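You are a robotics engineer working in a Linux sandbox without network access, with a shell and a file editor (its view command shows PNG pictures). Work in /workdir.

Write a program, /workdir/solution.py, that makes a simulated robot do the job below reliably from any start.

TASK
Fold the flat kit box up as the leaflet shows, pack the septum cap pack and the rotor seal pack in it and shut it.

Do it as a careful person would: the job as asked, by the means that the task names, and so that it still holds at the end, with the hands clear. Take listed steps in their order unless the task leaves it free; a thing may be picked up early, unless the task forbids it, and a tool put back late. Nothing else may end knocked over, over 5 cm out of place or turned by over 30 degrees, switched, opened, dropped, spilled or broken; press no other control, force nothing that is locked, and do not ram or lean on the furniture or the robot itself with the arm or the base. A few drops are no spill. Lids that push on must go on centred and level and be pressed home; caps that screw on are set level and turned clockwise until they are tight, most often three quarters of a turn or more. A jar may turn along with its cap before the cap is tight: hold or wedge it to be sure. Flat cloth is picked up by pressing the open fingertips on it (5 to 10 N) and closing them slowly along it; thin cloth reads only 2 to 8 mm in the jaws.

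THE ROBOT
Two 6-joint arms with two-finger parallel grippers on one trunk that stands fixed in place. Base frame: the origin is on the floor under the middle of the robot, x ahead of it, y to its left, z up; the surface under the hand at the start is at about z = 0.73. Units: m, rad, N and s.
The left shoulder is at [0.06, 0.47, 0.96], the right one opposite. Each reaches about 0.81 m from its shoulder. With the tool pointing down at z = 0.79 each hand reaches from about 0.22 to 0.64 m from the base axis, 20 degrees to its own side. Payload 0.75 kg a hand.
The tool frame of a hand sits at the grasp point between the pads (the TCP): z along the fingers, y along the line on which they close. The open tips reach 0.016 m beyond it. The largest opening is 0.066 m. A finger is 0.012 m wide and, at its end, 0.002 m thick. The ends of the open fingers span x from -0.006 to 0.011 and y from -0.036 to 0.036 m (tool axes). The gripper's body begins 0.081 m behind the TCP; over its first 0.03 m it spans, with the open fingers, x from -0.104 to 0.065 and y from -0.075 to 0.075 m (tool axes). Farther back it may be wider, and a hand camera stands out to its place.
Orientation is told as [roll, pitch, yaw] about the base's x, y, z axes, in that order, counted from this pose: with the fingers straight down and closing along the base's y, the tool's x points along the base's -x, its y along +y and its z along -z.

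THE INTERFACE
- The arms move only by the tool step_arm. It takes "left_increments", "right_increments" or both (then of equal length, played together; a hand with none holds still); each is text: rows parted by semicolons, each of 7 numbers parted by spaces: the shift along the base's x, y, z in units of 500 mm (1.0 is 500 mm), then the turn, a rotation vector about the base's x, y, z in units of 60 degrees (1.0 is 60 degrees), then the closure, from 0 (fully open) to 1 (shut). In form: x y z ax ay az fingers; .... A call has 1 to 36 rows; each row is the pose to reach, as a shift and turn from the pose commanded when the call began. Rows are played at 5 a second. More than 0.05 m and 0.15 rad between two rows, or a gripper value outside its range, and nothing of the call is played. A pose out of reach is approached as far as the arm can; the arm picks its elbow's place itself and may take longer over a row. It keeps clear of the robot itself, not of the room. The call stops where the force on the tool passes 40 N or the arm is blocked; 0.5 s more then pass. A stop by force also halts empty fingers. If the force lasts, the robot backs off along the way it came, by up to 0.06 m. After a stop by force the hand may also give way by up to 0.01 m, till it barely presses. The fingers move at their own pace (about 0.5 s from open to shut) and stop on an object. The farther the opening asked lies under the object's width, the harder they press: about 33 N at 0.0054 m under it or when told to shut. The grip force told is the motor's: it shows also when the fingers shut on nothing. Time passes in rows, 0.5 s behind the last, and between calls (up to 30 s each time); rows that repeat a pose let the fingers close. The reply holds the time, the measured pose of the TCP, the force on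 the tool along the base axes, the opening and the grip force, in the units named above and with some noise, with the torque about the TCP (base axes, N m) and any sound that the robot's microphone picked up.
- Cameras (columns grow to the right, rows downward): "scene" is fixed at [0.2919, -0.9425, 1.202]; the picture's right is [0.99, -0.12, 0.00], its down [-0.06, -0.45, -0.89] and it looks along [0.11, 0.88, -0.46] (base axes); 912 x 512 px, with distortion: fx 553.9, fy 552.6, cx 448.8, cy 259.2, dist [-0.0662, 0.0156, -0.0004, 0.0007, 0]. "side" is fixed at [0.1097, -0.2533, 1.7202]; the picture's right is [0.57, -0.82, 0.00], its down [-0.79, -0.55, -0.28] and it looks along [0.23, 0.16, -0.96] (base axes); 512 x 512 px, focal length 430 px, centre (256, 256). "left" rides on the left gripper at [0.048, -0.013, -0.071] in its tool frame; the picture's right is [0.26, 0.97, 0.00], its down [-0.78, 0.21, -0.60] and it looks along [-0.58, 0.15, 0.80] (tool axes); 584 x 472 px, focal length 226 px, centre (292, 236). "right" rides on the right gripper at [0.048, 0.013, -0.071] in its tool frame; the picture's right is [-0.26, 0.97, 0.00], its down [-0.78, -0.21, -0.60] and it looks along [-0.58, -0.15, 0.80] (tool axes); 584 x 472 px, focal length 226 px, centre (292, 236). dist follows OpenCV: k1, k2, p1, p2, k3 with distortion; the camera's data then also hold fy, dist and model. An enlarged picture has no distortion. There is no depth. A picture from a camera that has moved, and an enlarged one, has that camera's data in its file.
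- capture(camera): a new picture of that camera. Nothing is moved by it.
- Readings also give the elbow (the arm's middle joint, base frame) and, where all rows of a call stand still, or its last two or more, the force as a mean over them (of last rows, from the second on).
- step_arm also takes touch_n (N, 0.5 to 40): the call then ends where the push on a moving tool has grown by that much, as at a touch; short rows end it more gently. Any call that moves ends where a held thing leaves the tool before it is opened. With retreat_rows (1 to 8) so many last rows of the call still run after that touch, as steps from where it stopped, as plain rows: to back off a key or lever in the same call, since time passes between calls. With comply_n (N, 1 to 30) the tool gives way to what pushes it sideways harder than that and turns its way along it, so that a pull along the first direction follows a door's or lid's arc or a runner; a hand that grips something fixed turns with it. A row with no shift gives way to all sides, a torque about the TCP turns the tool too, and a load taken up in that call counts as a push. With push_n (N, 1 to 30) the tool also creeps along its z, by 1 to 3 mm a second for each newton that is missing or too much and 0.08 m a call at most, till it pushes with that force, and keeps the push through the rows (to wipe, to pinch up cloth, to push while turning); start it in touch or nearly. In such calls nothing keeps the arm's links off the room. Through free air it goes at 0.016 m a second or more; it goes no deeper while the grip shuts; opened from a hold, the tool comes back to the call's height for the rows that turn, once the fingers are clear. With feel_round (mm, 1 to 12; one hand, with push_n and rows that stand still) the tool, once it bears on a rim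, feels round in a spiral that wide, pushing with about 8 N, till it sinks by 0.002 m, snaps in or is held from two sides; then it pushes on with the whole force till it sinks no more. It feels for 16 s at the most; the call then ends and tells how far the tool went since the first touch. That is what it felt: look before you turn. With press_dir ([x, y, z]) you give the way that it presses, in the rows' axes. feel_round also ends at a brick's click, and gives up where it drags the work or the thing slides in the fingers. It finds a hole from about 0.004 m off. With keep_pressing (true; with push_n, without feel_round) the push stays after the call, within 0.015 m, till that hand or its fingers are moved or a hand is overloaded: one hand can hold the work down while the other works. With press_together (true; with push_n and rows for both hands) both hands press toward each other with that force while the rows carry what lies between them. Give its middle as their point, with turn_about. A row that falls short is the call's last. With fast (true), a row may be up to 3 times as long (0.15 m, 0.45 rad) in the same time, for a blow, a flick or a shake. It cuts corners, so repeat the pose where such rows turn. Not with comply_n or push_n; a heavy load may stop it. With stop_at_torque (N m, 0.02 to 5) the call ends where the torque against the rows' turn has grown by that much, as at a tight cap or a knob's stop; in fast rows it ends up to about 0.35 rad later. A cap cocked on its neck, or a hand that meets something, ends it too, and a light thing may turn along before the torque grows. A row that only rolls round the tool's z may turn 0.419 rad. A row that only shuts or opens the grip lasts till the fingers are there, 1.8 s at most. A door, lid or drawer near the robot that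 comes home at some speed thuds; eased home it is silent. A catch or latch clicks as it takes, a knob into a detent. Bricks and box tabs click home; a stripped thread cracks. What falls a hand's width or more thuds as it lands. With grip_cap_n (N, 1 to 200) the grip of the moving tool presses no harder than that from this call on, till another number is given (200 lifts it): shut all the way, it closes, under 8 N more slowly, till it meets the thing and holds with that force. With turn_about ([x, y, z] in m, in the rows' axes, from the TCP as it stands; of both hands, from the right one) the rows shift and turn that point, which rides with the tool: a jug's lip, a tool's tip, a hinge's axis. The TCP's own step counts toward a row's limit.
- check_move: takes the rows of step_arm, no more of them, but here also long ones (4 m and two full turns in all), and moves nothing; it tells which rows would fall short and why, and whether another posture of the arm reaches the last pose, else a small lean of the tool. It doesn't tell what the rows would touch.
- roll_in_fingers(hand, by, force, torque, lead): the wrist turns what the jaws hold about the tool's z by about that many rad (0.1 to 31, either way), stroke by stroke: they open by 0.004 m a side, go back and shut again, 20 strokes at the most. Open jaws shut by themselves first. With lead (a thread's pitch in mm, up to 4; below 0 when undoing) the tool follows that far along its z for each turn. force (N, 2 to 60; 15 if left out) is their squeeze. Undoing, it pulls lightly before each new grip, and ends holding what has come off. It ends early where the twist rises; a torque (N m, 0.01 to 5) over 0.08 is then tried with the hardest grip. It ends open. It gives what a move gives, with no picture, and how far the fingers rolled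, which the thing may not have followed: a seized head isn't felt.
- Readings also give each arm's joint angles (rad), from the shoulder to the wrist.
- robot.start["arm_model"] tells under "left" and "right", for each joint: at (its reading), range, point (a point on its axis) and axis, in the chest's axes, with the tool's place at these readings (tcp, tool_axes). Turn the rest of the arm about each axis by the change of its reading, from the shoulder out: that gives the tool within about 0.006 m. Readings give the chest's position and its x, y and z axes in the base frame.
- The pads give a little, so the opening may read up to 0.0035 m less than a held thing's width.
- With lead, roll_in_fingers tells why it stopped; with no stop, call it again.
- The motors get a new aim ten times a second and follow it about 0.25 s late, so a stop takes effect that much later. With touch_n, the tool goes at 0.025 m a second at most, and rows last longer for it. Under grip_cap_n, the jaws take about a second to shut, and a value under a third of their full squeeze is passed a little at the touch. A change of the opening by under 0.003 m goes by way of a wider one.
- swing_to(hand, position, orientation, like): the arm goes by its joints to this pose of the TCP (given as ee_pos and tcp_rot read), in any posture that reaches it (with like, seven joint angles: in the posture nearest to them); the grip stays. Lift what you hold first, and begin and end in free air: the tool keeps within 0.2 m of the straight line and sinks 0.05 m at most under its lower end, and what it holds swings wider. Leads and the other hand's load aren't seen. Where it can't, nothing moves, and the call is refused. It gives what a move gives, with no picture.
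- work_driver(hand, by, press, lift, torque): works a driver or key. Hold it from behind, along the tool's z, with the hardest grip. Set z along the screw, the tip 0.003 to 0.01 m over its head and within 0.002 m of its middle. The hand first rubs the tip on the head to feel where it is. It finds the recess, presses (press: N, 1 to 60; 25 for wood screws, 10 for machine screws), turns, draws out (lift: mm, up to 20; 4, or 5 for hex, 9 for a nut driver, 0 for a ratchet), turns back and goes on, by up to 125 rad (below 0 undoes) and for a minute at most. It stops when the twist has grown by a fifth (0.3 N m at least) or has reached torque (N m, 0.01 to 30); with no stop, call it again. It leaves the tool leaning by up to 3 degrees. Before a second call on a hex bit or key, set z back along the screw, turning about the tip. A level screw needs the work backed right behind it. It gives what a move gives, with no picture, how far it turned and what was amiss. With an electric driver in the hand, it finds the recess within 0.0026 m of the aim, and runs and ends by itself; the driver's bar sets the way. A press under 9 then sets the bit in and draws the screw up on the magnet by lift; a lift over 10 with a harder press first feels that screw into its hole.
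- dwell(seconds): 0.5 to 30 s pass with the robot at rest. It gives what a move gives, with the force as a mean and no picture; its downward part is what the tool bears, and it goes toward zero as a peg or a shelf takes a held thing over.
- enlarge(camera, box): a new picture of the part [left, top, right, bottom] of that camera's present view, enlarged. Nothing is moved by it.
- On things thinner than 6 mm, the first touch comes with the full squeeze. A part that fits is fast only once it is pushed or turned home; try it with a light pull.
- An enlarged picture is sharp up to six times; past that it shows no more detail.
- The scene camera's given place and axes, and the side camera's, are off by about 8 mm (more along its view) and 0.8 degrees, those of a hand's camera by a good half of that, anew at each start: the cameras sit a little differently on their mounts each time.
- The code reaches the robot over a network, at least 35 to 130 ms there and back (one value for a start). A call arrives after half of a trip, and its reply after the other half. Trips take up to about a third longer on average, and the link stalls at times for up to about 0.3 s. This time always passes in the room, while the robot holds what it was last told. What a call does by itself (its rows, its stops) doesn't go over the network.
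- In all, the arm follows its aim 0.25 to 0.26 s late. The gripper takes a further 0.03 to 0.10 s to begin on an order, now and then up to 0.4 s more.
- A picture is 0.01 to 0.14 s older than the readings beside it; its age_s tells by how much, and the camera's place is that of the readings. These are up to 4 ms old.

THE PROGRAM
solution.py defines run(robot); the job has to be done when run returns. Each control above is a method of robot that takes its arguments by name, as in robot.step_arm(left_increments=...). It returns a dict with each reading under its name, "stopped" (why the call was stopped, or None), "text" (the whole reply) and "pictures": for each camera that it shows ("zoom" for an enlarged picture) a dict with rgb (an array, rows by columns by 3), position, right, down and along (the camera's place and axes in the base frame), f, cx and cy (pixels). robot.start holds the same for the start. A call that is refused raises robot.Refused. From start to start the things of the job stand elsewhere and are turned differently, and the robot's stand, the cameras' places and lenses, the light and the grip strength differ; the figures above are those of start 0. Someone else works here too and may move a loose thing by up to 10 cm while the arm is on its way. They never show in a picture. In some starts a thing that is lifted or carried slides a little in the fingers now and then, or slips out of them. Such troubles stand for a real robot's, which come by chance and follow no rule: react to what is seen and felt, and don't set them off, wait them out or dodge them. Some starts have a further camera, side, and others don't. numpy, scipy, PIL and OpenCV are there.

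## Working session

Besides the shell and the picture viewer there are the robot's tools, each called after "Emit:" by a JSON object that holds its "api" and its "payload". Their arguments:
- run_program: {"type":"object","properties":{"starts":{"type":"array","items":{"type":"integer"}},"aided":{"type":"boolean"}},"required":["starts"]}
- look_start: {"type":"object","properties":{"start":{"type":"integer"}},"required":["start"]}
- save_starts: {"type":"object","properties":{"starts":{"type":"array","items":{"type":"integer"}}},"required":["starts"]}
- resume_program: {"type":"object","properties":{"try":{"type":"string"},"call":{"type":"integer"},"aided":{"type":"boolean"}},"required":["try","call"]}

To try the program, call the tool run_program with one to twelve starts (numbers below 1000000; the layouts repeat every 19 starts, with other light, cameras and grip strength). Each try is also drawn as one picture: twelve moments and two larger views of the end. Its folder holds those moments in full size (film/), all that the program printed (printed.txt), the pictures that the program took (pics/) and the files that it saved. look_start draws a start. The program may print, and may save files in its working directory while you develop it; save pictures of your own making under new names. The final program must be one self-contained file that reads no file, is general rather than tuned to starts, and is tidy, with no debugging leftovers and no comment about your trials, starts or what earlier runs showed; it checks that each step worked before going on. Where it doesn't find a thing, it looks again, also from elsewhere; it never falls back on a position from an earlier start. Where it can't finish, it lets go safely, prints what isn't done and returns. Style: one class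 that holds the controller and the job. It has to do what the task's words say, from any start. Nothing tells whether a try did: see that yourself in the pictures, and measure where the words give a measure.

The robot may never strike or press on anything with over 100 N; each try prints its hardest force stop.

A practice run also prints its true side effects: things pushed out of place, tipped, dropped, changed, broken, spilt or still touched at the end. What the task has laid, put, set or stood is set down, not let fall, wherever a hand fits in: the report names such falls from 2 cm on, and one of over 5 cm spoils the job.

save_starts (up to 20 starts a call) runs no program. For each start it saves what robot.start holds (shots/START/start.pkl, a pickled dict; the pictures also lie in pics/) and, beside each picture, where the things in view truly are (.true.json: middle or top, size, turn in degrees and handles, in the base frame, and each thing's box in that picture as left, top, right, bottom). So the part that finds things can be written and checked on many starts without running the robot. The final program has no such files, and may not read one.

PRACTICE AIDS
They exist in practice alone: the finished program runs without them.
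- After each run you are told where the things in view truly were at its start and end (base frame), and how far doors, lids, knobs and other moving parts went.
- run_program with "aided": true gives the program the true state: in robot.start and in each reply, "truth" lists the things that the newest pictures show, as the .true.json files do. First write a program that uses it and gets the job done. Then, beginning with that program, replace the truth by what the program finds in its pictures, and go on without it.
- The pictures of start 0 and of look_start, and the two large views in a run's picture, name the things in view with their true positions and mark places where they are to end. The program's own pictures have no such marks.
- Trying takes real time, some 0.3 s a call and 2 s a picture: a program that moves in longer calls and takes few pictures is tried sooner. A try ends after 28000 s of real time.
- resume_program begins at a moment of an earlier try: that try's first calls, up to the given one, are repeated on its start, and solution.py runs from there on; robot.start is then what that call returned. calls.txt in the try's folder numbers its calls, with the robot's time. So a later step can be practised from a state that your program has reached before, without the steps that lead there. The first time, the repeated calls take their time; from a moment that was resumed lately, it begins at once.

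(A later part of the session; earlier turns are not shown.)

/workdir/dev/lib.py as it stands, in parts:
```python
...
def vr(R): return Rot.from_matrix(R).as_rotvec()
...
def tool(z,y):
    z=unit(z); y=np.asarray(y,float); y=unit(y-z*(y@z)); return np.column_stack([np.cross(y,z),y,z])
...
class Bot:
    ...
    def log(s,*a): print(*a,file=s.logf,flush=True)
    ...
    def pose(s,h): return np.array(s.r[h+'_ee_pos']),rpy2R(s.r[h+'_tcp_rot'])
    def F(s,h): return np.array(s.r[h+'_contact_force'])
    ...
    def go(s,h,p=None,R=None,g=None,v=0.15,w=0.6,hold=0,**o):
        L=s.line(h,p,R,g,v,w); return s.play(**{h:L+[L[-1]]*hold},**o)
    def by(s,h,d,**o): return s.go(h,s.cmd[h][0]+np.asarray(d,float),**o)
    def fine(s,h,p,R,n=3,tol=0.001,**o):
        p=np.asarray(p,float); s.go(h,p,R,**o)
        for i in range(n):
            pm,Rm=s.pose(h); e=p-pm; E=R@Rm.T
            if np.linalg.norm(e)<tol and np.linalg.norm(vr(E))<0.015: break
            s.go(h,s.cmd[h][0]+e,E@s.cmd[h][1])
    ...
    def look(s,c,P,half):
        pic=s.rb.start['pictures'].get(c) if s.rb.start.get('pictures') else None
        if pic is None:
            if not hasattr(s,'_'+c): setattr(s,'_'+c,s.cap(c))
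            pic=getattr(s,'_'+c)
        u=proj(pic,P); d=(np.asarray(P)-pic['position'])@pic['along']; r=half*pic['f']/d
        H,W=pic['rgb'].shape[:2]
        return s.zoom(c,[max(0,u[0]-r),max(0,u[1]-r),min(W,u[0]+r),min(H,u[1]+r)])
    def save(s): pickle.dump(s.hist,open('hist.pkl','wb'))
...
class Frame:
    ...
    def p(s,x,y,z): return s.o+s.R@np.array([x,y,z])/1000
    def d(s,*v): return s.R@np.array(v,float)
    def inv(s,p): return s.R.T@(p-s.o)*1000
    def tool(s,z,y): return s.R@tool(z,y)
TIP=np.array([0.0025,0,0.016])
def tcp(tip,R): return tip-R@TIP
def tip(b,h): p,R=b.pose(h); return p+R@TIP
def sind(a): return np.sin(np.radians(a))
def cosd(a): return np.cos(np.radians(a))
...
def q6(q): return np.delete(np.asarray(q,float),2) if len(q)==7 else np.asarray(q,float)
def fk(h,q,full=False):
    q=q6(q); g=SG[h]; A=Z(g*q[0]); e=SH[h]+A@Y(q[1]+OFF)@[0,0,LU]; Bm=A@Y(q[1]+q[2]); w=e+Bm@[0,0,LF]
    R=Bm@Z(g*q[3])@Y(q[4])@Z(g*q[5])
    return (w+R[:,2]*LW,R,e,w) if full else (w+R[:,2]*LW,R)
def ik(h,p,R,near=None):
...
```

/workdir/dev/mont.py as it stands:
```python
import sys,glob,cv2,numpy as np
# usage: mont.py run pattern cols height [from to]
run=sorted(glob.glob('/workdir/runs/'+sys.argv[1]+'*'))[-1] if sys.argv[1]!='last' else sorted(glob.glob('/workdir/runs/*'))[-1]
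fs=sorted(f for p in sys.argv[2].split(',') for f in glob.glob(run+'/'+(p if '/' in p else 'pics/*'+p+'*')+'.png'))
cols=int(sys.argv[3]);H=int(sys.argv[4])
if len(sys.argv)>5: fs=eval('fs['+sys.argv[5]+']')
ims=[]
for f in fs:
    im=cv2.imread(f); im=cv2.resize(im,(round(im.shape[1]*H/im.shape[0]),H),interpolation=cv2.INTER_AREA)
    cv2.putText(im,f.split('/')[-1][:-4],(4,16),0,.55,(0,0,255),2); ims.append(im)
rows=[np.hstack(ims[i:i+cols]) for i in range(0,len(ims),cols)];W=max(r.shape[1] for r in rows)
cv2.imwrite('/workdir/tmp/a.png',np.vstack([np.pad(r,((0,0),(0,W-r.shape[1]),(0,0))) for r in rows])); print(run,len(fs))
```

View /workdir/tmp/b.png

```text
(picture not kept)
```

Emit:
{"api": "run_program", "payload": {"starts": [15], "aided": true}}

```text
start 15: the program ran to its end; ended at 32 s after 38 calls; force stops 0; side effects: none; picture: runs/006_start15/film.png
truly, at the start (base frame, m): flat kit box middle [0.457, -0.07, 0.731], turned -169.0 degrees; septum cap pack middle [0.431, 0.152, 0.742], turned 116.0 degrees; flat kit box inside top [0.457, -0.072, 0.733], turned -169.0 degrees; rotor seal pack middle [0.559, 0.223, 0.741], turned -54.0 degrees; flat kit box right side middle [0.353, -0.09, 0.731], turned to -0.0 degrees (shut 90.0, open 0.0); flat kit box right front ear middle [0.334, 0.006, 0.731], turned to -0.0 degrees (shut 90.0, open 0.0); flat kit box right back ear middle [0.371, -0.183, 0.731], turned to 0.0 degrees (shut 90.0, open 0.0); flat kit box front wall middle [0.438, 0.024, 0.731], turned to -0.0 degrees (shut 90.0, open 0.0); flat kit box back wall middle [0.475, -0.164, 0.731], turned to 0.0 degrees (shut 90.0, open 0.0); flat kit box wall top middle [0.433, 0.051, 0.731], turned to -0.0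 degrees (shut 90.0, open 0.0); flat kit box inner wall middle [0.428, 0.078, 0.731], turned to -0.0 degrees (shut 90.0, open 0.0); flat kit box right lid wing middle [0.399, -0.274, 0.731], turned to 0.0 degrees (shut 90.0, open 0.0); flat kit box left side middle [0.56, -0.05, 0.731], turned to -0.0 degrees (shut 90.0, open 0.0); flat kit box lid middle [0.492, -0.253, 0.731], turned to 0.0 degrees (shut 90.0, open 0.0); flat kit box left front ear middle [0.542, 0.046, 0.732], turned to -0.0 degrees (shut 90.0, open 0.0); flat kit box left back ear middle [0.578, -0.143, 0.731], turned to 0.0 degrees (shut 90.0, open 0.0)
truly, at the end (base frame, m): flat kit box middle [0.465, -0.068, 0.732], turned -168.0 degrees; septum cap pack middle [0.431, 0.152, 0.742], turned 116.0 degrees; flat kit box inside top [0.465, -0.07, 0.733], turned -168.0 degrees; rotor seal pack middle [0.559, 0.223, 0.741], turned -54.0 degrees; flat kit box right back ear middle [0.381, -0.183, 0.732], turned to 0.1 degrees (shut 90.0, open 0.0); flat kit box right side middle [0.361, -0.09, 0.732], turned to -0.0 degrees (shut 90.0, open 0.0); flat kit box front wall middle [0.445, 0.025, 0.732], turned to 0.0 degrees (shut 90.0, open 0.0); flat kit box right front ear middle [0.341, 0.005, 0.732], turned to 0.0 degrees (shut 90.0, open 0.0); flat kit box wall top middle [0.439, 0.052, 0.732], turned to -0.0 degrees (shut 90.0, open 0.0); flat kit box inner wall middle [0.433, 0.079, 0.732], turned to -0.0 degrees (shut 90.0, open 0.0); flat kit box back wall middle [0.485, -0.162, 0.732], turned to -0.0 degrees (shut 90.0, open 0.0); flat kit box right lid wing middle [0.411, -0.273, 0.732], turned to 0.0 degrees (shut 90.0, open 0.0); flat kit box left side middle [0.568, -0.046, 0.731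], turned to 0.0 degrees (shut 90.0, open 0.0); flat kit box left front ear middle [0.548, 0.049, 0.732], turned to 0.0 degrees (shut 90.0, open 0.0); flat kit box lid middle [0.503, -0.25, 0.732], turned to -0.0 degrees (shut 90.0, open 0.0); flat kit box left back ear middle [0.588, -0.139, 0.732], turned to 0.0 degrees (shut 90.0, open 0.0)
truly, parts that move: flat kit box right side turns from 90 (shut) to 0 (open) degrees: -0 at the start, -0 to -0 on the way, -0 at the end; flat kit box right front ear turns from 90 (shut) to 0 (open) degrees: -0 at the start, -0 to -0 on the way, 0 at the end; flat kit box right back ear turns from 90 (shut) to 0 (open) degrees: 0 at the start, 0 to 0.1 on the way, 0.1 at the end; flat kit box front wall turns from 90 (shut) to 0 (open) degrees: -0 at the start, -0 to -0 on the way, 0 at the end; flat kit box back wall turns from 90 (shut) to 0 (open) degrees: 0 at the start, 0 to 0 on the way, -0 at the end; flat kit box wall top turns from 90 (shut) to 0 (open) degrees: -0 at the start, -0 to -0 on the way, -0 at the end; flat kit box inner wall turns from 90 (shut) to 0 (open) degrees: -0 at the start, -0 to -0 on the way, -0 at the end; flat kit box right lid wing turns from 90 (shut) to 0 (open) degrees: 0 at the start, 0 to 0 on the way, 0 at the end
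```

```bash
cd /workdir; python3 dev/mont.py last zoom 3 280; cut -c1-150 $(ls -d runs/* | tail -1)/log.txt
```

```text
/workdir/runs/006_start15 9
6  l [-29.3  41.1  23.2] cmd [-26.1  35.4  28.3] F [-6.9  8.5  3. ] [-0.0, 0.0] [0. 0. 1.]
  stopped: stopped in row 2 (left hand): the force on the tool changed by as much as was asked; the commanded pose now lies on the row's line, as far 
7 touch l [-28.3  39.4   8.1] cmd [-28.3  39.4   8.1] F [ 0. -2. -2.] [0.0, 0.0] [ 1. -2.  1.]
8 press l [-28.2  39.1   8.1] cmd [-28.3  39.4   0.1] F [-8.2  9.2  8. ] [0.0, 0.0] [ 1. -2.  1.]
11  r [-144.4  -54.7   24.4] cmd [-145.   -54.9   20.4] F [1.4 1.7 3.2] [0.0, 0.0] [ 1. -2.  1.]
  stopped: stopped in row 2 (right hand): the force on the tool changed by as much as was asked; the commanded pose now lies on the row's line, as far
12 touch r [-148.8  -59.     5.1] cmd [-148.8  -59.     5.1] F [ 0.5  1.4 -7. ] [0.0, 0.0] [ 0. -3.  1.]
13 press r [-148.3  -57.4    5.5] cmd [-148.8  -59.     1.1] F [-1.2 -1.2  2. ] [0.0, 0.0] [ 0. -3.  1.]
15 push r [-142.9  -57.2    7.6] cmd [-143.8  -59.     1.1] F [-3.3 -4.8  2.8] [0.0, 0.0] [ 0. -3.  1.]
17 push r [-137.7  -58.4    7.6] cmd [-138.8  -59.     1.1] F [-3.5 -4.4  4.2] [0.0, 0.0] [ 0. -3.  1.]
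18 push r [-133.   -57.7    8.1] cmd [-133.8  -59.     1.1] F [-3.7 -5.7  4.6] [0.0, 0.0] [ 0. -3.  1.]
20 push r [-127.6  -57.4    7.8] cmd [-128.8  -59.     1.1] F [-3.  -6.1  2.6] [0.0, 0.0] [ 0. -3.  1.]
21 push r [-122.4  -58.     8. ] cmd [-123.8  -59.     1.1] F [-3.8 -5.   5. ] [0.0, 0.0] [ 0. -3.  1.]
23 push r [-118.2  -57.5    8.3] cmd [-118.8  -59.     1.1] F [-4.9 -5.   5.3] [0.0, 0.0] [ 0. -3.  1.]
24 push r [-114.1  -56.3    7.6] cmd [-113.8  -59.     1.1] F [-6.7 -6.3  5.4] [-0.0, 0.1] [ 4. -1.  1.]
26 push r [-109.2  -55.7    8.3] cmd [-108.8  -59.     1.1] F [-5.8 -6.1  6.4] [-0.0, 0.1] [8. 0. 2.]
27 lift r [-109.   -55.8    8. ] cmd [-107.8  -59.     5.1] F [-3.7 -1.  -0.9] [-0.0, 0.1] [8. 0. 2.]
29 lift r [-109.   -56.9    7.8] cmd [-106.8  -59.     9.1] F [-1.4  0.7 -5.1] [-0.0, 0.1] [8. 0. 2.]
30 lift r [-107.5  -59.5   10.4] cmd [-105.8  -59.    13.1] F [ 0.2  2.9 -7.2] [-0.0, 0.1] [8. 0. 2.]
32 lift r [-107.4  -58.9   13.8] cmd [-104.8  -59.    17.1] F [ 0.   1.1 -7.2] [-0.0, 0.1] [8. 0. 2.]
33 lift r [-106.5  -59.6   17.4] cmd [-103.8  -59.    21.1] F [-0.5  1.1 -6.5] [-0.0, 0.1] [8. 0. 2.]
35 lift r [-105.   -59.7   21. ] cmd [-102.8  -59.    25.1] F [ 0.   1.7 -7. ] [-0.0, 0.1] [8. 0. 2.]
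36 lift r [-104.   -60.1   25.3] cmd [-101.8  -59.    29.1] F [-0.1  1.2 -7.2] [-0.0, 0.1] [8. 0. 2.]
38 lift r [-103.   -60.    28.3] cmd [-100.8  -59.    33.1] F [-1.1  0.2 -6.1] [-0.0, 0.1] [8. 0. 2.]
```

View /workdir/tmp/a.png

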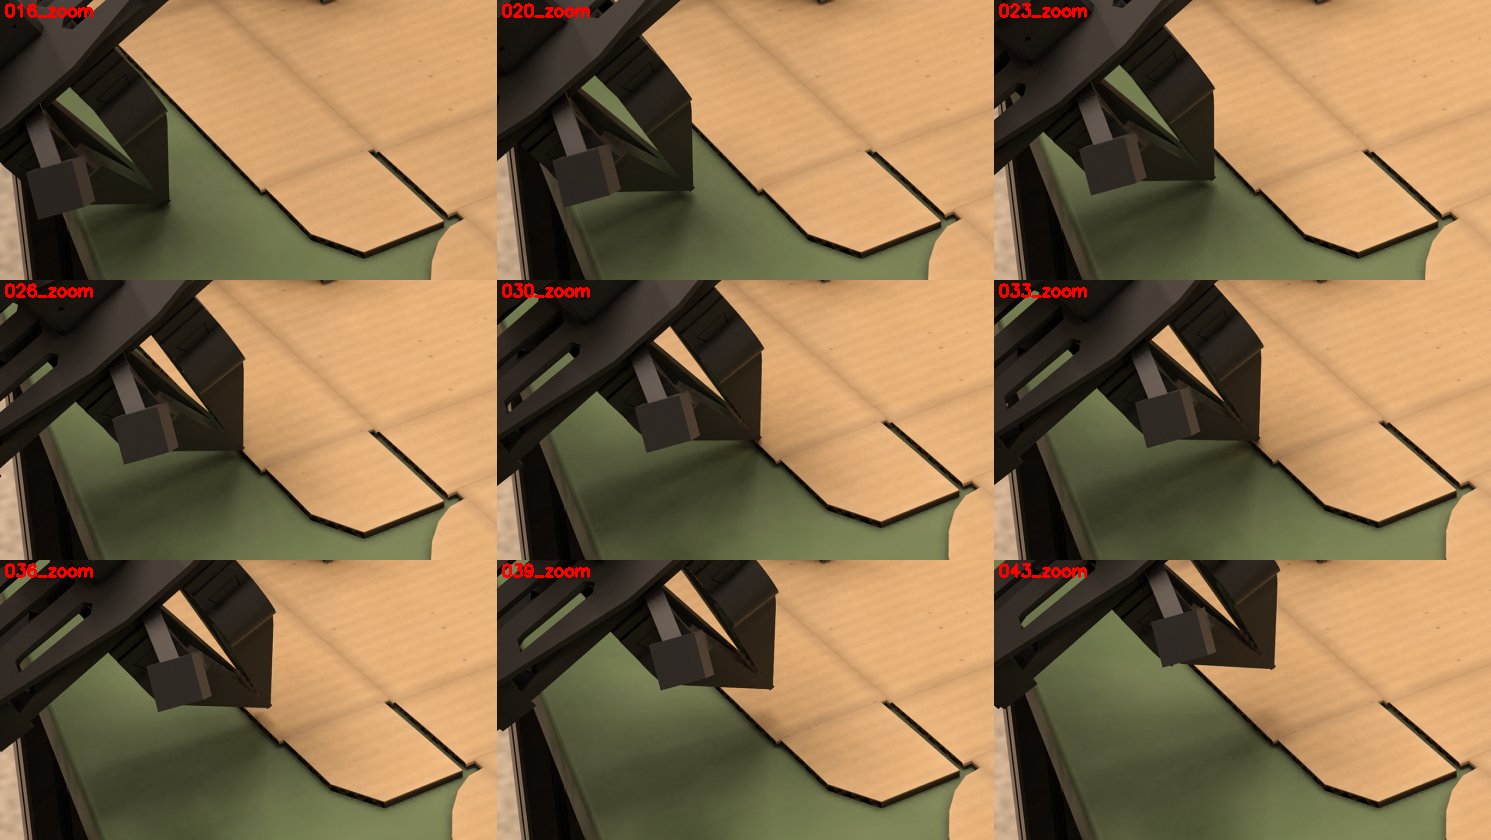

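```bash
cd /workdir; cat > solution.py <<'EOF'
import sys; sys.path.insert(0,'/workdir/dev')
from lib import *
def run(robot):
    b=Bot(robot); B=Frame(b)
    def st(h,tag=''): b.log(b.n,tag,h[0],B.inv(tip(b,h)).round(1),'cmd',B.inv(b.cmd[h][0]+b.cmd[h][1]@TIP).round(1),'F',b.F(h),[b.T[k]['now'] for k in('right side','right back ear')],B.inv(np.array(b.T['flat kit box']['centre'])).round())
    b.go('right',B.p(-100,-200,250),g=1)
    RL=B.tool([0,-sind(35),-cosd(35)],[0,1,0])
    b.go('left',tcp(B.p(-30,0,150),RL),RL,g=1)
    b.fine('left',tcp(B.p(-30,0,25),RL),RL); st('left')
    b.by('left',[0,0,-.045],v=.04); st('left','press')
    RR=B.tool([sind(35),0.2,-cosd(35)],[-1,0,0])
    b.go('right',tcp(B.p(-140,-45,120),RR),RR)
    b.go('right',tcp(B.p(-140,-45,25),RR),RR); st('right')
    b.go('right',tcp(B.p(-140,-45,-2),RR),RR,v=.04); st('right')
    b.go('right',tcp(B.p(-118,-45,-2),RR),RR,v=.04); st('right')
    for i in range(4):
        b.by('right',B.d(.004,0,0),v=0.03); 
        if i%2: b.look('scene',B.p(-120,-55,10),.05)
        st('right','push')
    for i in range(10):
        b.by('right',B.d(.001,0,.004),v=0.03); 
        if i%2: b.look('scene',B.p(-120,-55,10),.05)
        st('right','lift')
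    b.save()
EOF
```

```text
(no output)
```

Emit:
{"api": "run_program", "payload": {"starts": [15], "aided": true}}

```text
start 15: the program ran to its end; ended at 29 s after 32 calls; force stops 1, the hardest at 40 N; side effects: kit box is still touched; picture: runs/007_start15/film.png
truly, at the start (base frame, m): flat kit box middle [0.457, -0.07, 0.731], turned -169.0 degrees; septum cap pack middle [0.431, 0.152, 0.742], turned 116.0 degrees; flat kit box inside top [0.457, -0.072, 0.733], turned -169.0 degrees; rotor seal pack middle [0.559, 0.223, 0.741], turned -54.0 degrees; flat kit box right side middle [0.353, -0.09, 0.731], turned to -0.0 degrees (shut 90.0, open 0.0); flat kit box right front ear middle [0.334, 0.006, 0.731], turned to -0.0 degrees (shut 90.0, open 0.0); flat kit box right back ear middle [0.371, -0.183, 0.731], turned to 0.0 degrees (shut 90.0, open 0.0); flat kit box front wall middle [0.438, 0.024, 0.731], turned to -0.0 degrees (shut 90.0, open 0.0); flat kit box back wall middle [0.475, -0.164, 0.731], turned to 0.0 degrees (shut 90.0, open 0.0); flat kit box wall top middle [0.433, 0.051, 0.731], turned to -0.0 degrees (shut 90.0, open 0.0); flat kit box inner wall middle [0.428, 0.078, 0.731], turned to -0.0 degrees (shut 90.0, open 0.0); flat kit box right lid wing middle [0.399, -0.274, 0.731], turned to 0.0 degrees (shut 90.0, open 0.0); flat kit box left side middle [0.56, -0.05, 0.731], turned to -0.0 degrees (shut 90.0, open 0.0); flat kit box lid middle [0.492, -0.253, 0.731], turned to 0.0 degrees (shut 90.0, open 0.0); flat kit box left front ear middle [0.542, 0.046, 0.732], turned to -0.0 degrees (shut 90.0, open 0.0); flat kit box left back ear middle [0.578, -0.143, 0.731], turned to 0.0 degrees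 (shut 90.0, open 0.0)
truly, at the end (base frame, m): flat kit box middle [0.464, -0.081, 0.731], turned -169.0 degrees; septum cap pack middle [0.431, 0.152, 0.742], turned 116.0 degrees; flat kit box inside top [0.465, -0.083, 0.733], turned -169.0 degrees; rotor seal pack middle [0.559, 0.223, 0.741], turned -54.0 degrees; flat kit box right side middle [0.361, -0.102, 0.732], turned to 0.2 degrees (shut 90.0, open 0.0); flat kit box right back ear middle [0.38, -0.195, 0.732], turned to 0.2 degrees (shut 90.0, open 0.0); flat kit box front wall middle [0.445, 0.013, 0.732], turned to 0.1 degrees (shut 90.0, open 0.0); flat kit box back wall middle [0.483, -0.175, 0.732], turned to 0.0 degrees (shut 90.0, open 0.0); flat kit box right front ear middle [0.342, -0.007, 0.732], turned to -0.0 degrees (shut 90.0, open 0.0); flat kit box wall top middle [0.44, 0.039, 0.732], turned to -0.0 degrees (shut 90.0, open 0.0); flat kit box left side middle [0.568, -0.061, 0.732], turned to 0.1 degrees (shut 90.0, open 0.0); flat kit box inner wall middle [0.435, 0.066, 0.732], turned to -0.0 degrees (shut 90.0, open 0.0); flat kit box right lid wing middle [0.408, -0.286, 0.732], turned to 0.0 degrees (shut 90.0, open 0.0); flat kit box left front ear middle [0.549, 0.035, 0.732], turned to 0.0 degrees (shut 90.0, open 0.0); flat kit box left back ear middle [0.586, -0.154, 0.732], turned to 0.1 degrees (shut 90.0, open 0.0); flat kit box lid middle [0.501, -0.264, 0.732], turned to -0.0 degrees (shut 90.0, open 0.0)
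truly, parts that move: flat kit box right side turns from 90 (shut) to 0 (open) degrees: -0 at the start, -0 to 0.2 on the way, 0.2 at the end; flat kit box right front ear turns from 90 (shut) to 0 (open) degrees: -0 at the start, -0 to -0 on the way, -0 at the end; flat kit box right back ear turns from 90 (shut) to 0 (open) degrees: 0 at the start, 0 to 0.2 on the way, 0.2 at the end; flat kit box front wall turns from 90 (shut) to 0 (open) degrees: -0 at the start, -0 to 0.1 on the way, 0.1 at the end; flat kit box back wall turns from 90 (shut) to 0 (open) degrees: 0 at the start, 0 to 0.1 on the way, 0 at the end; flat kit box wall top turns from 90 (shut) to 0 (open) degrees: -0 at the start, -0 to -0 on the way, -0 at the end; flat kit box inner wall turns from 90 (shut) to 0 (open) degrees: -0 at the start, -0 to -0 on the way, -0 at the end; flat kit box right lid wing turns from 90 (shut) to 0 (open) degrees: 0 at the start, 0 to 0 on the way, 0 at the end
```

```bash
cd /workdir; python3 dev/mont.py last zoom 4 220; cut -c1-150 $(ls -d runs/* | tail -1)/log.txt
```

```text
/workdir/runs/007_start15 7
6  l [-30.7  -0.5  24.6] cmd [-28.3  -5.1  29.6] F [-11.5  12.7   3.9] [-0.0, 0.0] [0. 0. 1.]
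7 press l [-25.9 -10.8   7.6] cmd [-28.3  -5.1 -15.4] F [-10.4  13.9  21.4] [0.2, 0.2] [  4. -11.   1.]
9  r [-141.9  -45.4   31.8] cmd [-140.  -45.   25.] F [-0.2 -0.2  3.5] [0.2, 0.2] [  5. -12.   1.]
10  r [-143.9  -48.2    4.9] cmd [-140.  -45.   -2.] F [-6.2 -8.3 14.9] [0.2, 0.2] [  5. -12.   1.]
  stopped: stopped in row 3 (right hand): the force on the tool passed its limit at 40 N (the readings are from after the stop); the commanded pose is
11  r [-137.7  -44.9    8.9] cmd [-137.7  -44.9    8.9] F [ 1.6 -0.6  1.3] [0.2, 0.2] [  5. -12.   1.]
12 push r [-139.   -45.9    7.4] cmd [-133.7  -44.9    8.9] F [-3.5 -5.3  4.6] [0.2, 0.2] [  5. -12.   1.]
14 push r [-135.1  -47.3    6.4] cmd [-129.7  -44.9    8.9] F [-3.8 -4.9  4.1] [0.2, 0.2] [  5. -12.   1.]
15 push r [-131.2  -46.     7. ] cmd [-125.7  -44.9    8.9] F [-4.5 -5.4  4.4] [0.2, 0.2] [  5. -12.   1.]
17 push r [-127.2  -46.4    6.8] cmd [-121.7  -44.9    8.9] F [-3.6 -5.4  3.4] [0.2, 0.2] [  5. -12.   1.]
18 lift r [-127.4  -48.3    6.1] cmd [-120.7  -44.9   12.9] F [-2.3 -3.1 -1.2] [0.2, 0.2] [  5. -12.   1.]
20 lift r [-127.8  -49.2    5.6] cmd [-119.7  -44.9   16.9] F [-1.1  0.8 -6.5] [0.2, 0.2] [  5. -12.   1.]
21 lift r [-126.7  -49.1    9.4] cmd [-118.7  -44.9   20.9] F [ 0.1  1.7 -7.6] [0.2, 0.2] [  5. -12.   1.]
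23 lift r [-126.7  -49.5   12.7] cmd [-117.7  -44.9   24.9] F [-1.2  0.1 -6.6] [0.2, 0.2] [  5. -12.   1.]
24 lift r [-125.   -50.    16.9] cmd [-116.7  -44.9   28.9] F [-1.5  0.  -7.1] [0.2, 0.2] [  5. -12.   1.]
26 lift r [-124.3  -49.9   20.7] cmd [-115.7  -44.9   32.9] F [-0.6  1.1 -6.7] [0.2, 0.2] [  5. -12.   1.]
27 lift r [-123.3  -49.4   24.9] cmd [-114.7  -44.9   36.9] F [ 0.   0.7 -6.8] [0.2, 0.2] [  5. -12.   1.]
29 lift r [-122.1  -49.2   28.9] cmd [-113.7  -44.9   40.9] F [-1.1  1.1 -6.2] [0.2, 0.2] [  5. -12.   1.]
30 lift r [-121.1  -48.9   32.6] cmd [-112.7  -44.9   44.9] F [ 0.   0.8 -5.6] [0.2, 0.2] [  5. -12.   1.]
32 lift r [-120.   -48.9   37.1] cmd [-111.7  -44.9   48.9] F [ 0.3  1.5 -6.6] [0.2, 0.2] [  5. -12.   1.]
```

View /workdir/tmp/a.png

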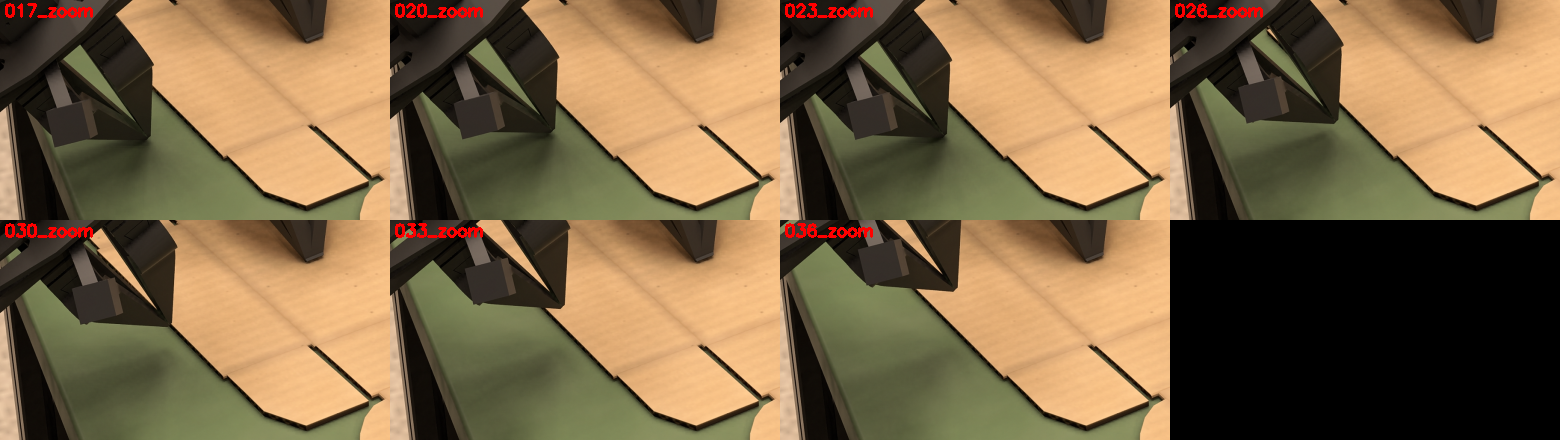

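```bash
cd /workdir; cat >> dev/lib.py <<'EOF'
def jac(h,q,off=np.zeros(3)):
    p,R=fk(h,q); p=p+R@off; J=np.zeros((6,6)); q=q6(q)
    for i in range(6):
        d=np.zeros(6); d[i]=1e-5; p2,R2=fk(h,q+d); J[:3,i]=(p2+R2@off-p)/1e-5; J[3:,i]=vr(R2@R.T)/1e-5
    return J
EOF
python3 - <<'EOF'
import sys;sys.path.insert(0,'/workdir/dev')
from lib import *
import glob
for run,h,n in [('004','right',14),('006','right',30),('006','left',6),('007','right',12),('007','left',8)]:
    H=pickle.load(open(glob.glob(f'runs/{run}*/hist.pkl')[0],'rb'))
    print(run,h)
    for e in H[:n]:
        r=e['r']; q=q6(r[h+'_joint angles']); qc=ik(h,*e['cmd'][h])
        if qc is None: continue
        tau=jac(h,q).T@np.r_[r[h+'_contact_force'],r[h+'_torque']]
        print(((q-qc)*1000).round(0),tau.round(2),'S' if r['stopped'] else '')
EOF
```

```text
004 right
[ 1. -2. -7. 12. 12. -7.] [ 0.42 -0.22 -2.52  0.02 -1.29  0.08] 
[  3.  -5.  -4.  11.  10. -13.] [ 0.4  -0.91 -2.85 -0.1  -1.14  0.03] 
[  5.  -9.  -3.   9.   8. -13.] [ 0.09 -0.69 -1.48 -0.06 -0.36  0.03] 
[  3. -13.  -1.   8.   4. -14.] [ 0.01 -0.69 -1.38 -0.19 -0.32 -0.01] 
[-2. -4.  0.  3.  2. -8.] [ 0.12  0.66 -0.55 -0.07 -1.04 -0.05] 
[ -4.  -8.   3.   6.   3. -15.] [ 0.04  0.68  0.44 -0.01 -0.29 -0.04] 
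[ -4. -12.   6.   9.   0.  -9.] [-0.06  0.01 -0.88 -0.1  -0.29 -0.01] 
[ -6.  -2. -10.  20.  26. -17.] [-0.06  0.25  2.11  0.15  0.99 -0.05] 
[-12.  -6. -17.  27.  35. -28.] [-0.27 -0.57  0.58 -0.01  0.97  0.03] 
[ -7.  -7. -24.  25.  36. -27.] [-0.09 -1.84 -1.66 -0.25  0.15  0.  ] 
[ -3.  -5. -26.  22.  36. -23.] [ 0.03 -1.44 -1.51 -0.24 -0.15  0.01] 
[-11.   3.  -8.  24.  25. -29.] [0.17 1.45 2.6  0.41 0.67 0.02] 
[-12.   5. -13.  25.  39. -30.] [-0.17  1.16  1.87  0.35  0.98  0.  ] 
[-14.   7. -19.  26.  40. -30.] [0.04 0.02 0.31 0.12 0.5  0.02] 
006 right
[ -3.  13. -14.   6.  14.  -2.] [-0.24  0.46 -2.92 -0.15 -2.06  0.05] 
[ -3.  11. -13.   8.  14.  -4.] [-0.02  0.14 -3.13 -0.13 -2.05 -0.01] 
[ -3.  11. -11.   8.  12.  -4.] [ 0.24  0.39 -2.64  0.07 -1.87  0.  ] 
[ -3.  11. -11.   8.  12.  -4.] [ 0.19  0.35 -2.56  0.02 -1.82  0.01] 
[ -3.  11. -11.   8.  12.  -4.] [-0.1   0.38 -2.36 -0.11 -1.69  0.03] 
[ -3.  11. -11.   8.  12.  -4.] [ 0.09  0.54 -2.23 -0.06 -1.68 -0.02] 
[ -3.   9. -11.   9.  12.  -4.] [ 0.29 -0.29 -0.32  0.01  0.07 -0.01] S
[ -3.   9. -11.   9.  12.  -4.] [ 0.33 -0.05 -0.01  0.11  0.14  0.01] 
[  -7.   -8.  -16.   98.   12. -100.] [ 0.14 -1.53 -1.33 -0.11 -0.02  0.04] 
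[ -5. -18.  -5.  75. -26. -76.] [ 0.06 -1.47 -1.25 -0.12  0.2   0.02] 
[ -8. -15.  -8.  53. -30. -62.] [-0.02 -1.68 -1.62 -0.12  0.4   0.06] 
[-0.  1. -2.  1. -1. -3.] [ 0.2   2.27  0.55 -0.04 -0.34 -0.06] S
[ -2. -13.   0.   4.  -8.  -7.] [ 0.08 -0.31  0.47  0.08 -0.22  0.04] 
[  0. -17.   4.   0.  -2.   0.] [-0.22 -0.07  1.85  0.17  0.04 -0.07] 
[ -2. -19.   6.  -3.  -0.   8.] [-0.24 -0.73  1.41  0.29  0.18  0.1 ] 
[ -1. -19.   5.  -4.  -1.   3.] [-0.43 -0.65  1.84  0.25  0.16  0.01] 
[ -1. -16.   3.  -5.  -2.   5.] [-0.72  0.18  2.26  0.22  0.11 -0.09] 
[ -2. -18.   5.  -6.  -3.   5.] [-0.22 -0.96  1.49  0.13  0.23 -0.06] 
[  0. -19.   5.  -5.  -1.   8.] [ 0.09 -0.98  1.68  0.13  0.09 -0.04] 
[  4. -17.   4.  -4.  -4.   6.] [ 0.29 -0.6   2.56  0.19 -0.18 -0.04] 
[  3. -19.   4.  -7.  -3.   7.] [ 0.06 -1.19  2.01  0.14  0.07 -0.06] 
[ 6. -5. -1. -5. -2.  4.] [ 0.85  0.84  1.33  0.02 -0.4  -0.04] 
[ 7.  3. -2. -4. -1.  0.] [ 0.67  2.08  1.1  -0.05 -0.46 -0.1 ] 
[ 2.  7. -1.  1. -3. -2.] [ 0.76  2.42  0.4  -0.07 -0.47 -0.04] 
[ 4.  8.  0. -0. -3.  3.] [ 0.3   2.8   1.16 -0.   -0.41 -0.09] 
[ 2.  8.  2.  1. -3.  2.] [ 0.45  2.57  1.15 -0.01 -0.4  -0.09] 
[ 1.  8. -1.  2. -4. -1.] [ 0.45  2.68  1.    0.02 -0.43 -0.05] 
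[ 1.  8.  1. -2. -3. -0.] [ 0.34  2.85  1.26  0.04 -0.41 -0.05] 
[-0. 10. -0.  4. -2. -3.] [ 0.34  2.64  1.61  0.08 -0.37 -0.05] 
006 left
[-2.  2. -3.  1.  1. -1.] [ 0.11 -0.1  -0.24  0.08 -0.08  0.01] 
[  3. -12.  31.  -9.  -5.  10.] [ 0.89  0.36  3.66 -0.32  2.64 -0.06] 
[  3. -10.  15.  -2.  -9.   5.] [-0.13 -2.64 -1.66  0.1  -0.25 -0.08] 
[  5. -12.  32.   5. -21.  -2.] [ 0.77 -0.62  1.98 -0.22  1.43 -0.09] 
[  3. -10.  31.   9. -19.  -6.] [ 1.18  0.04  3.11 -0.31  1.79 -0.07] 
[  0.  -5.  28.  10. -13.  -8.] [ 0.35  0.38  2.77 -0.16  1.64  0.09] 
007 right
[ -5.  11. -13.   9.  15.  -6.] [-0.21  0.45 -2.91 -0.13 -2.06  0.05] 
[ -5.  11. -13.  11.  14.  -6.] [ 0.19  0.04 -2.73  0.03 -1.77  0.01] 
[ -5.   9. -11.  11.  14.  -6.] [ 0.23  0.4  -2.53  0.07 -1.82  0.  ] 
[ -5.   9. -11.  11.  14.  -6.] [ 0.22  0.13 -2.51  0.05 -1.65  0.01] 
[ -5.   9. -11.  11.  14.  -6.] [ 0.27  0.34 -2.71  0.07 -1.94  0.01] 
[ -5.   9. -11.  11.  14.  -6.] [-0.09  0.35 -2.32 -0.1  -1.67 -0.01] 
[-5.  7. -9. 11. 14. -6.] [-0.01  0.01 -2.02 -0.06 -1.31 -0.03] 
[ -15.  -26.  -10.  153.    0. -161.] [ 0.34 -1.46 -1.48 -0.04 -0.22  0.09] 
[-14. -30.   3.  67. -46. -77.] [ 0.07 -1.29 -0.59 -0.03  0.03  0.03] 
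[-14. -38.  16.  31. -48. -44.] [-0.22 -3.58  1.79  0.34  0.2   0.08] 
[ 0.  1. -2.  8. -0. -6.] [-0.66 -0.76 -0.58 -0.09  0.67 -0.1 ] S
[ 8. -2.  9.  9.  0. -1.] [-0.26 -0.78  1.61  0.13  0.23 -0.06] 
007 left
[-2.  2. -3.  1.  1. -1.] [ 0.08 -0.11 -0.22  0.07 -0.07  0.01] 
[ -1.  -9.  25. -12.  -2.   7.] [ 0.79  0.79  4.02 -0.34  3.17 -0.08] 
[  1. -12.  24.   1. -16.  -4.] [-0.09 -2.44 -1.01  0.03  0.06 -0.07] 
[  2. -12.  37.  -2. -25.   5.] [ 0.78  0.8   4.08 -0.21  2.58  0.06] 
[  3. -12.  37.   3. -26.  -0.] [ 1.39  0.21  3.47 -0.23  2.36 -0.06] 
[  4.  -9.  37.   6. -27.  -3.] [ 1.39  0.55  3.6  -0.14  2.36  0.03] 
[  2. -44.  24.  12. -18.   2.] [  0.65 -10.4   -2.52   0.45   1.24  -0.1 ] 
[  2. -42.  20.  14. -20.   2.] [  0.65 -10.52  -3.2    0.58   0.78  -0.04] 
```

```bash
cd /workdir; cat >> dev/lib.py <<'EOF'
K=np.array([43,265,227,10.4,37,10.4])
def with_force(h,p,R,F):
    q=ik(h,p,R); return fk(h,q+(jac(h,q,TIP)[:3].T@np.asarray(F,float))/K)
EOF
cat > solution.py <<'EOF'
import sys; sys.path.insert(0,'/workdir/dev')
from lib import *
def run(robot):
    b=Bot(robot); B=Frame(b)
    def st(h,tag=''): b.log(b.n,tag,h[0],B.inv(tip(b,h)).round(1),'cmd',B.inv(b.cmd[h][0]+b.cmd[h][1]@TIP).round(1),'F',b.F(h),[b.T[k]['now'] for k in('right side','right back ear')],B.inv(np.array(b.T['flat kit box']['centre'])).round())
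    b.go('right',B.p(-100,-200,250),g=1)
    RL=B.tool([0,-sind(35),-cosd(35)],[0,1,0])
    b.go('left',tcp(B.p(-30,0,150),RL),RL,g=1)
    b.go('left',tcp(B.p(-30,0,25),RL),RL); 
    b.go('left',tcp(B.p(-30,0,6),RL),RL,v=.04); st('left')
    b.go('left',*with_force('left',*b.pose('left'),[0,0,-20]),v=.04); st('left','press')
    RR=B.tool([sind(21),0.1,-cosd(21)],[-1,0,0])
    b.go('right',tcp(B.p(-125,-45,120),RR),RR)
    b.go('right',tcp(B.p(-125,-45,25),RR),RR); st('right')
    b.go('right',tcp(B.p(-125,-45,2),RR),RR,v=.04); st('right')
    for i in range(6):
        b.by('right',B.d(.004,0,0),v=0.03); 
        if i%2: b.look('scene',B.p(-120,-55,10),.05)
        st('right','push')
    for i in range(8):
        b.by('right',B.d(.002,0,.005),v=0.03); 
        if i%2: b.look('scene',B.p(-120,-55,10),.05)
        st('right','lift')
    b.save()
EOF
```

```text
(no output)
```

Emit:
{"api": "run_program", "payload": {"starts": [15], "aided": true}}

```text
start 15: the program ran to its end; ended at 27 s after 29 calls; force stops 0; side effects: kit box is still touched; picture: runs/008_start15/film.png
truly, at the start (base frame, m): flat kit box middle [0.457, -0.07, 0.731], turned -169.0 degrees; septum cap pack middle [0.431, 0.152, 0.742], turned 116.0 degrees; flat kit box inside top [0.457, -0.072, 0.733], turned -169.0 degrees; rotor seal pack middle [0.559, 0.223, 0.741], turned -54.0 degrees; flat kit box right side middle [0.353, -0.09, 0.731], turned to -0.0 degrees (shut 90.0, open 0.0); flat kit box right front ear middle [0.334, 0.006, 0.731], turned to -0.0 degrees (shut 90.0, open 0.0); flat kit box right back ear middle [0.371, -0.183, 0.731], turned to 0.0 degrees (shut 90.0, open 0.0); flat kit box front wall middle [0.438, 0.024, 0.731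], turned to -0.0 degrees (shut 90.0, open 0.0); flat kit box back wall middle [0.475, -0.164, 0.731], turned to 0.0 degrees (shut 90.0, open 0.0); flat kit box wall top middle [0.433, 0.051, 0.731], turned to -0.0 degrees (shut 90.0, open 0.0); flat kit box inner wall middle [0.428, 0.078, 0.731], turned to -0.0 degrees (shut 90.0, open 0.0); flat kit box right lid wing middle [0.399, -0.274, 0.731], turned to 0.0 degrees (shut 90.0, open 0.0); flat kit box left side middle [0.56, -0.05, 0.731], turned to -0.0 degrees (shut 90.0, open 0.0); flat kit box lid middle [0.492, -0.253, 0.731], turned to 0.0 degrees (shut 90.0, open 0.0); flat kit box left front ear middle [0.542, 0.046, 0.732], turned to -0.0 degrees (shut 90.0, open 0.0); flat kit box left back ear middle [0.578, -0.143, 0.731], turned to 0.0 degrees (shut 90.0, open 0.0)
truly, at the end (base frame, m): flat kit box middle [0.455, -0.066, 0.731], turned -169.0 degrees; septum cap pack middle [0.431, 0.155, 0.742], turned 114.0 degrees; flat kit box inside top [0.455, -0.067, 0.733], turned -169.0 degrees; rotor seal pack middle [0.559, 0.223, 0.741], turned -54.0 degrees; flat kit box right side middle [0.351, -0.086, 0.732], turned to 0.1 degrees (shut 90.0, open 0.0); flat kit box right back ear middle [0.369, -0.179, 0.732], turned to 0.1 degrees (shut 90.0, open 0.0); flat kit box front wall middle [0.437, 0.028, 0.732], turned to 0.2 degrees (shut 90.0, open 0.0); flat kit box back wall middle [0.473, -0.16, 0.731], turned to 0.1 degrees (shut 90.0, open 0.0); flat kit box right front ear middle [0.333, 0.01, 0.732], turned to 0.1 degrees (shut 90.0, open 0.0); flat kit box wall top middle [0.431, 0.055, 0.732], turned to 0.1 degrees (shut 90.0, open 0.0); flat kit box left side middle [0.558, -0.046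, 0.732], turned to 0.0 degrees (shut 90.0, open 0.0); flat kit box inner wall middle [0.426, 0.082, 0.732], turned to 0.1 degrees (shut 90.0, open 0.0); flat kit box right lid wing middle [0.397, -0.269, 0.731], turned to 0.0 degrees (shut 90.0, open 0.0); flat kit box left front ear middle [0.54, 0.05, 0.732], turned to 0.0 degrees (shut 90.0, open 0.0); flat kit box lid middle [0.49, -0.249, 0.732], turned to -0.1 degrees (shut 90.0, open 0.0); flat kit box left back ear middle [0.576, -0.139, 0.731], turned to 0.0 degrees (shut 90.0, open 0.0)
truly, parts that move: flat kit box right side turns from 90 (shut) to 0 (open) degrees: -0 at the start, -0 to 0.1 on the way, 0.1 at the end; flat kit box right front ear turns from 90 (shut) to 0 (open) degrees: -0 at the start, -0 to 0.1 on the way, 0.1 at the end; flat kit box right back ear turns from 90 (shut) to 0 (open) degrees: 0 at the start, 0 to 0.1 on the way, 0.1 at the end; flat kit box front wall turns from 90 (shut) to 0 (open) degrees: -0 at the start, -0 to 0.2 on the way, 0.2 at the end; flat kit box back wall turns from 90 (shut) to 0 (open) degrees: 0 at the start, 0 to 0.1 on the way, 0.1 at the end; flat kit box wall top turns from 90 (shut) to 0 (open) degrees: -0 at the start, -0 to 0.1 on the way, 0.1 at the end; flat kit box inner wall turns from 90 (shut) to 0 (open) degrees: -0 at the start, -0 to 0.1 on the way, 0.1 at the end; flat kit box right lid wing turns from 90 (shut) to 0 (open) degrees: 0 at the start, 0 to 0 on the way, 0 at the end
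```

```bash
cd /workdir; python3 dev/mont.py last zoom 4 220; cut -c1-150 $(ls -d runs/* | tail -1)/log.txt
```

```text
/workdir/runs/008_start15 7
4  l [-30.8   3.7   8. ] cmd [-30.  -0.   6.] F [-7.9  8.9  5.9] [0.0, 0.0] [0. 0. 1.]
5 press l [-31.6   8.    6.8] cmd [-41.1  36.9 -41.9] F [  7.3 -12.5  22.7] [0.1, 0.1] [-1.  3.  1.]
7  r [-126.7  -45.2   33.6] cmd [-125.  -45.   25.] F [1.2 1.7 3.5] [0.1, 0.1] [-1.  4.  1.]
8  r [-127.1  -45.9   10. ] cmd [-125.  -45.    2.] F [-0.4  1.7  4.5] [0.1, 0.1] [-1.  4.  1.]
9 push r [-126.5  -47.5    7.4] cmd [-121.  -45.    2.] F [-5.6 -6.1  3.3] [0.1, 0.1] [-1.  4.  1.]
11 push r [-123.3  -47.2    6.7] cmd [-117.  -45.    2.] F [-5.1 -6.3  3.6] [0.1, 0.1] [-1.  4.  1.]
12 push r [-118.7  -47.4    7.2] cmd [-113.  -45.    2.] F [-4.7 -6.5  3.7] [0.1, 0.1] [-1.  4.  1.]
14 push r [-114.3  -47.     6.3] cmd [-109.  -45.    2.] F [-5.2 -7.   4.1] [0.1, 0.1] [-1.  4.  1.]
15 push r [-110.3  -47.7    6.4] cmd [-105.  -45.    2.] F [-5.4 -6.8  3.9] [0.1, 0.1] [-1.  4.  1.]
17 push r [-106.2  -46.9    6.9] cmd [-101.  -45.    2.] F [-6. -6.  4.] [0.1, 0.1] [-1.  4.  1.]
18 lift r [-106.3  -48.2    7.2] cmd [-99. -45.   7.] F [-4.1 -4.6 -1.7] [0.1, 0.1] [-1.  4.  1.]
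20 lift r [-105.7  -49.8    7.6] cmd [-97. -45.  12.] F [-1.8 -2.  -5. ] [0.1, 0.1] [-1.  4.  1.]
21 lift r [-104.4  -51.1    9.1] cmd [-95. -45.  17.] F [-1.1  0.  -7.4] [0.1, 0.1] [-1.  4.  1.]
23 lift r [-102.4  -50.4   14.2] cmd [-93. -45.  22.] F [ 0.  -0.5 -7.3] [0.1, 0.1] [-1.  4.  1.]
24 lift r [-99.9 -50.3  20. ] cmd [-91. -45.  27.] F [-0.1  0.1 -7.1] [0.1, 0.1] [-1.  4.  1.]
26 lift r [-97.5 -50.5  24.6] cmd [-89. -45.  32.] F [-1.1 -0.8 -8.3] [0.1, 0.1] [-1.  4.  1.]
27 lift r [-95.8 -49.9  29.5] cmd [-87. -45.  37.] F [-1.4 -0.2 -7. ] [0.1, 0.1] [-1.  4.  1.]
29 lift r [-93.3 -49.8  34.4] cmd [-85. -45.  42.] F [-0.2 -0.3 -7.8] [0.1, 0.1] [-1.  4.  1.]
```

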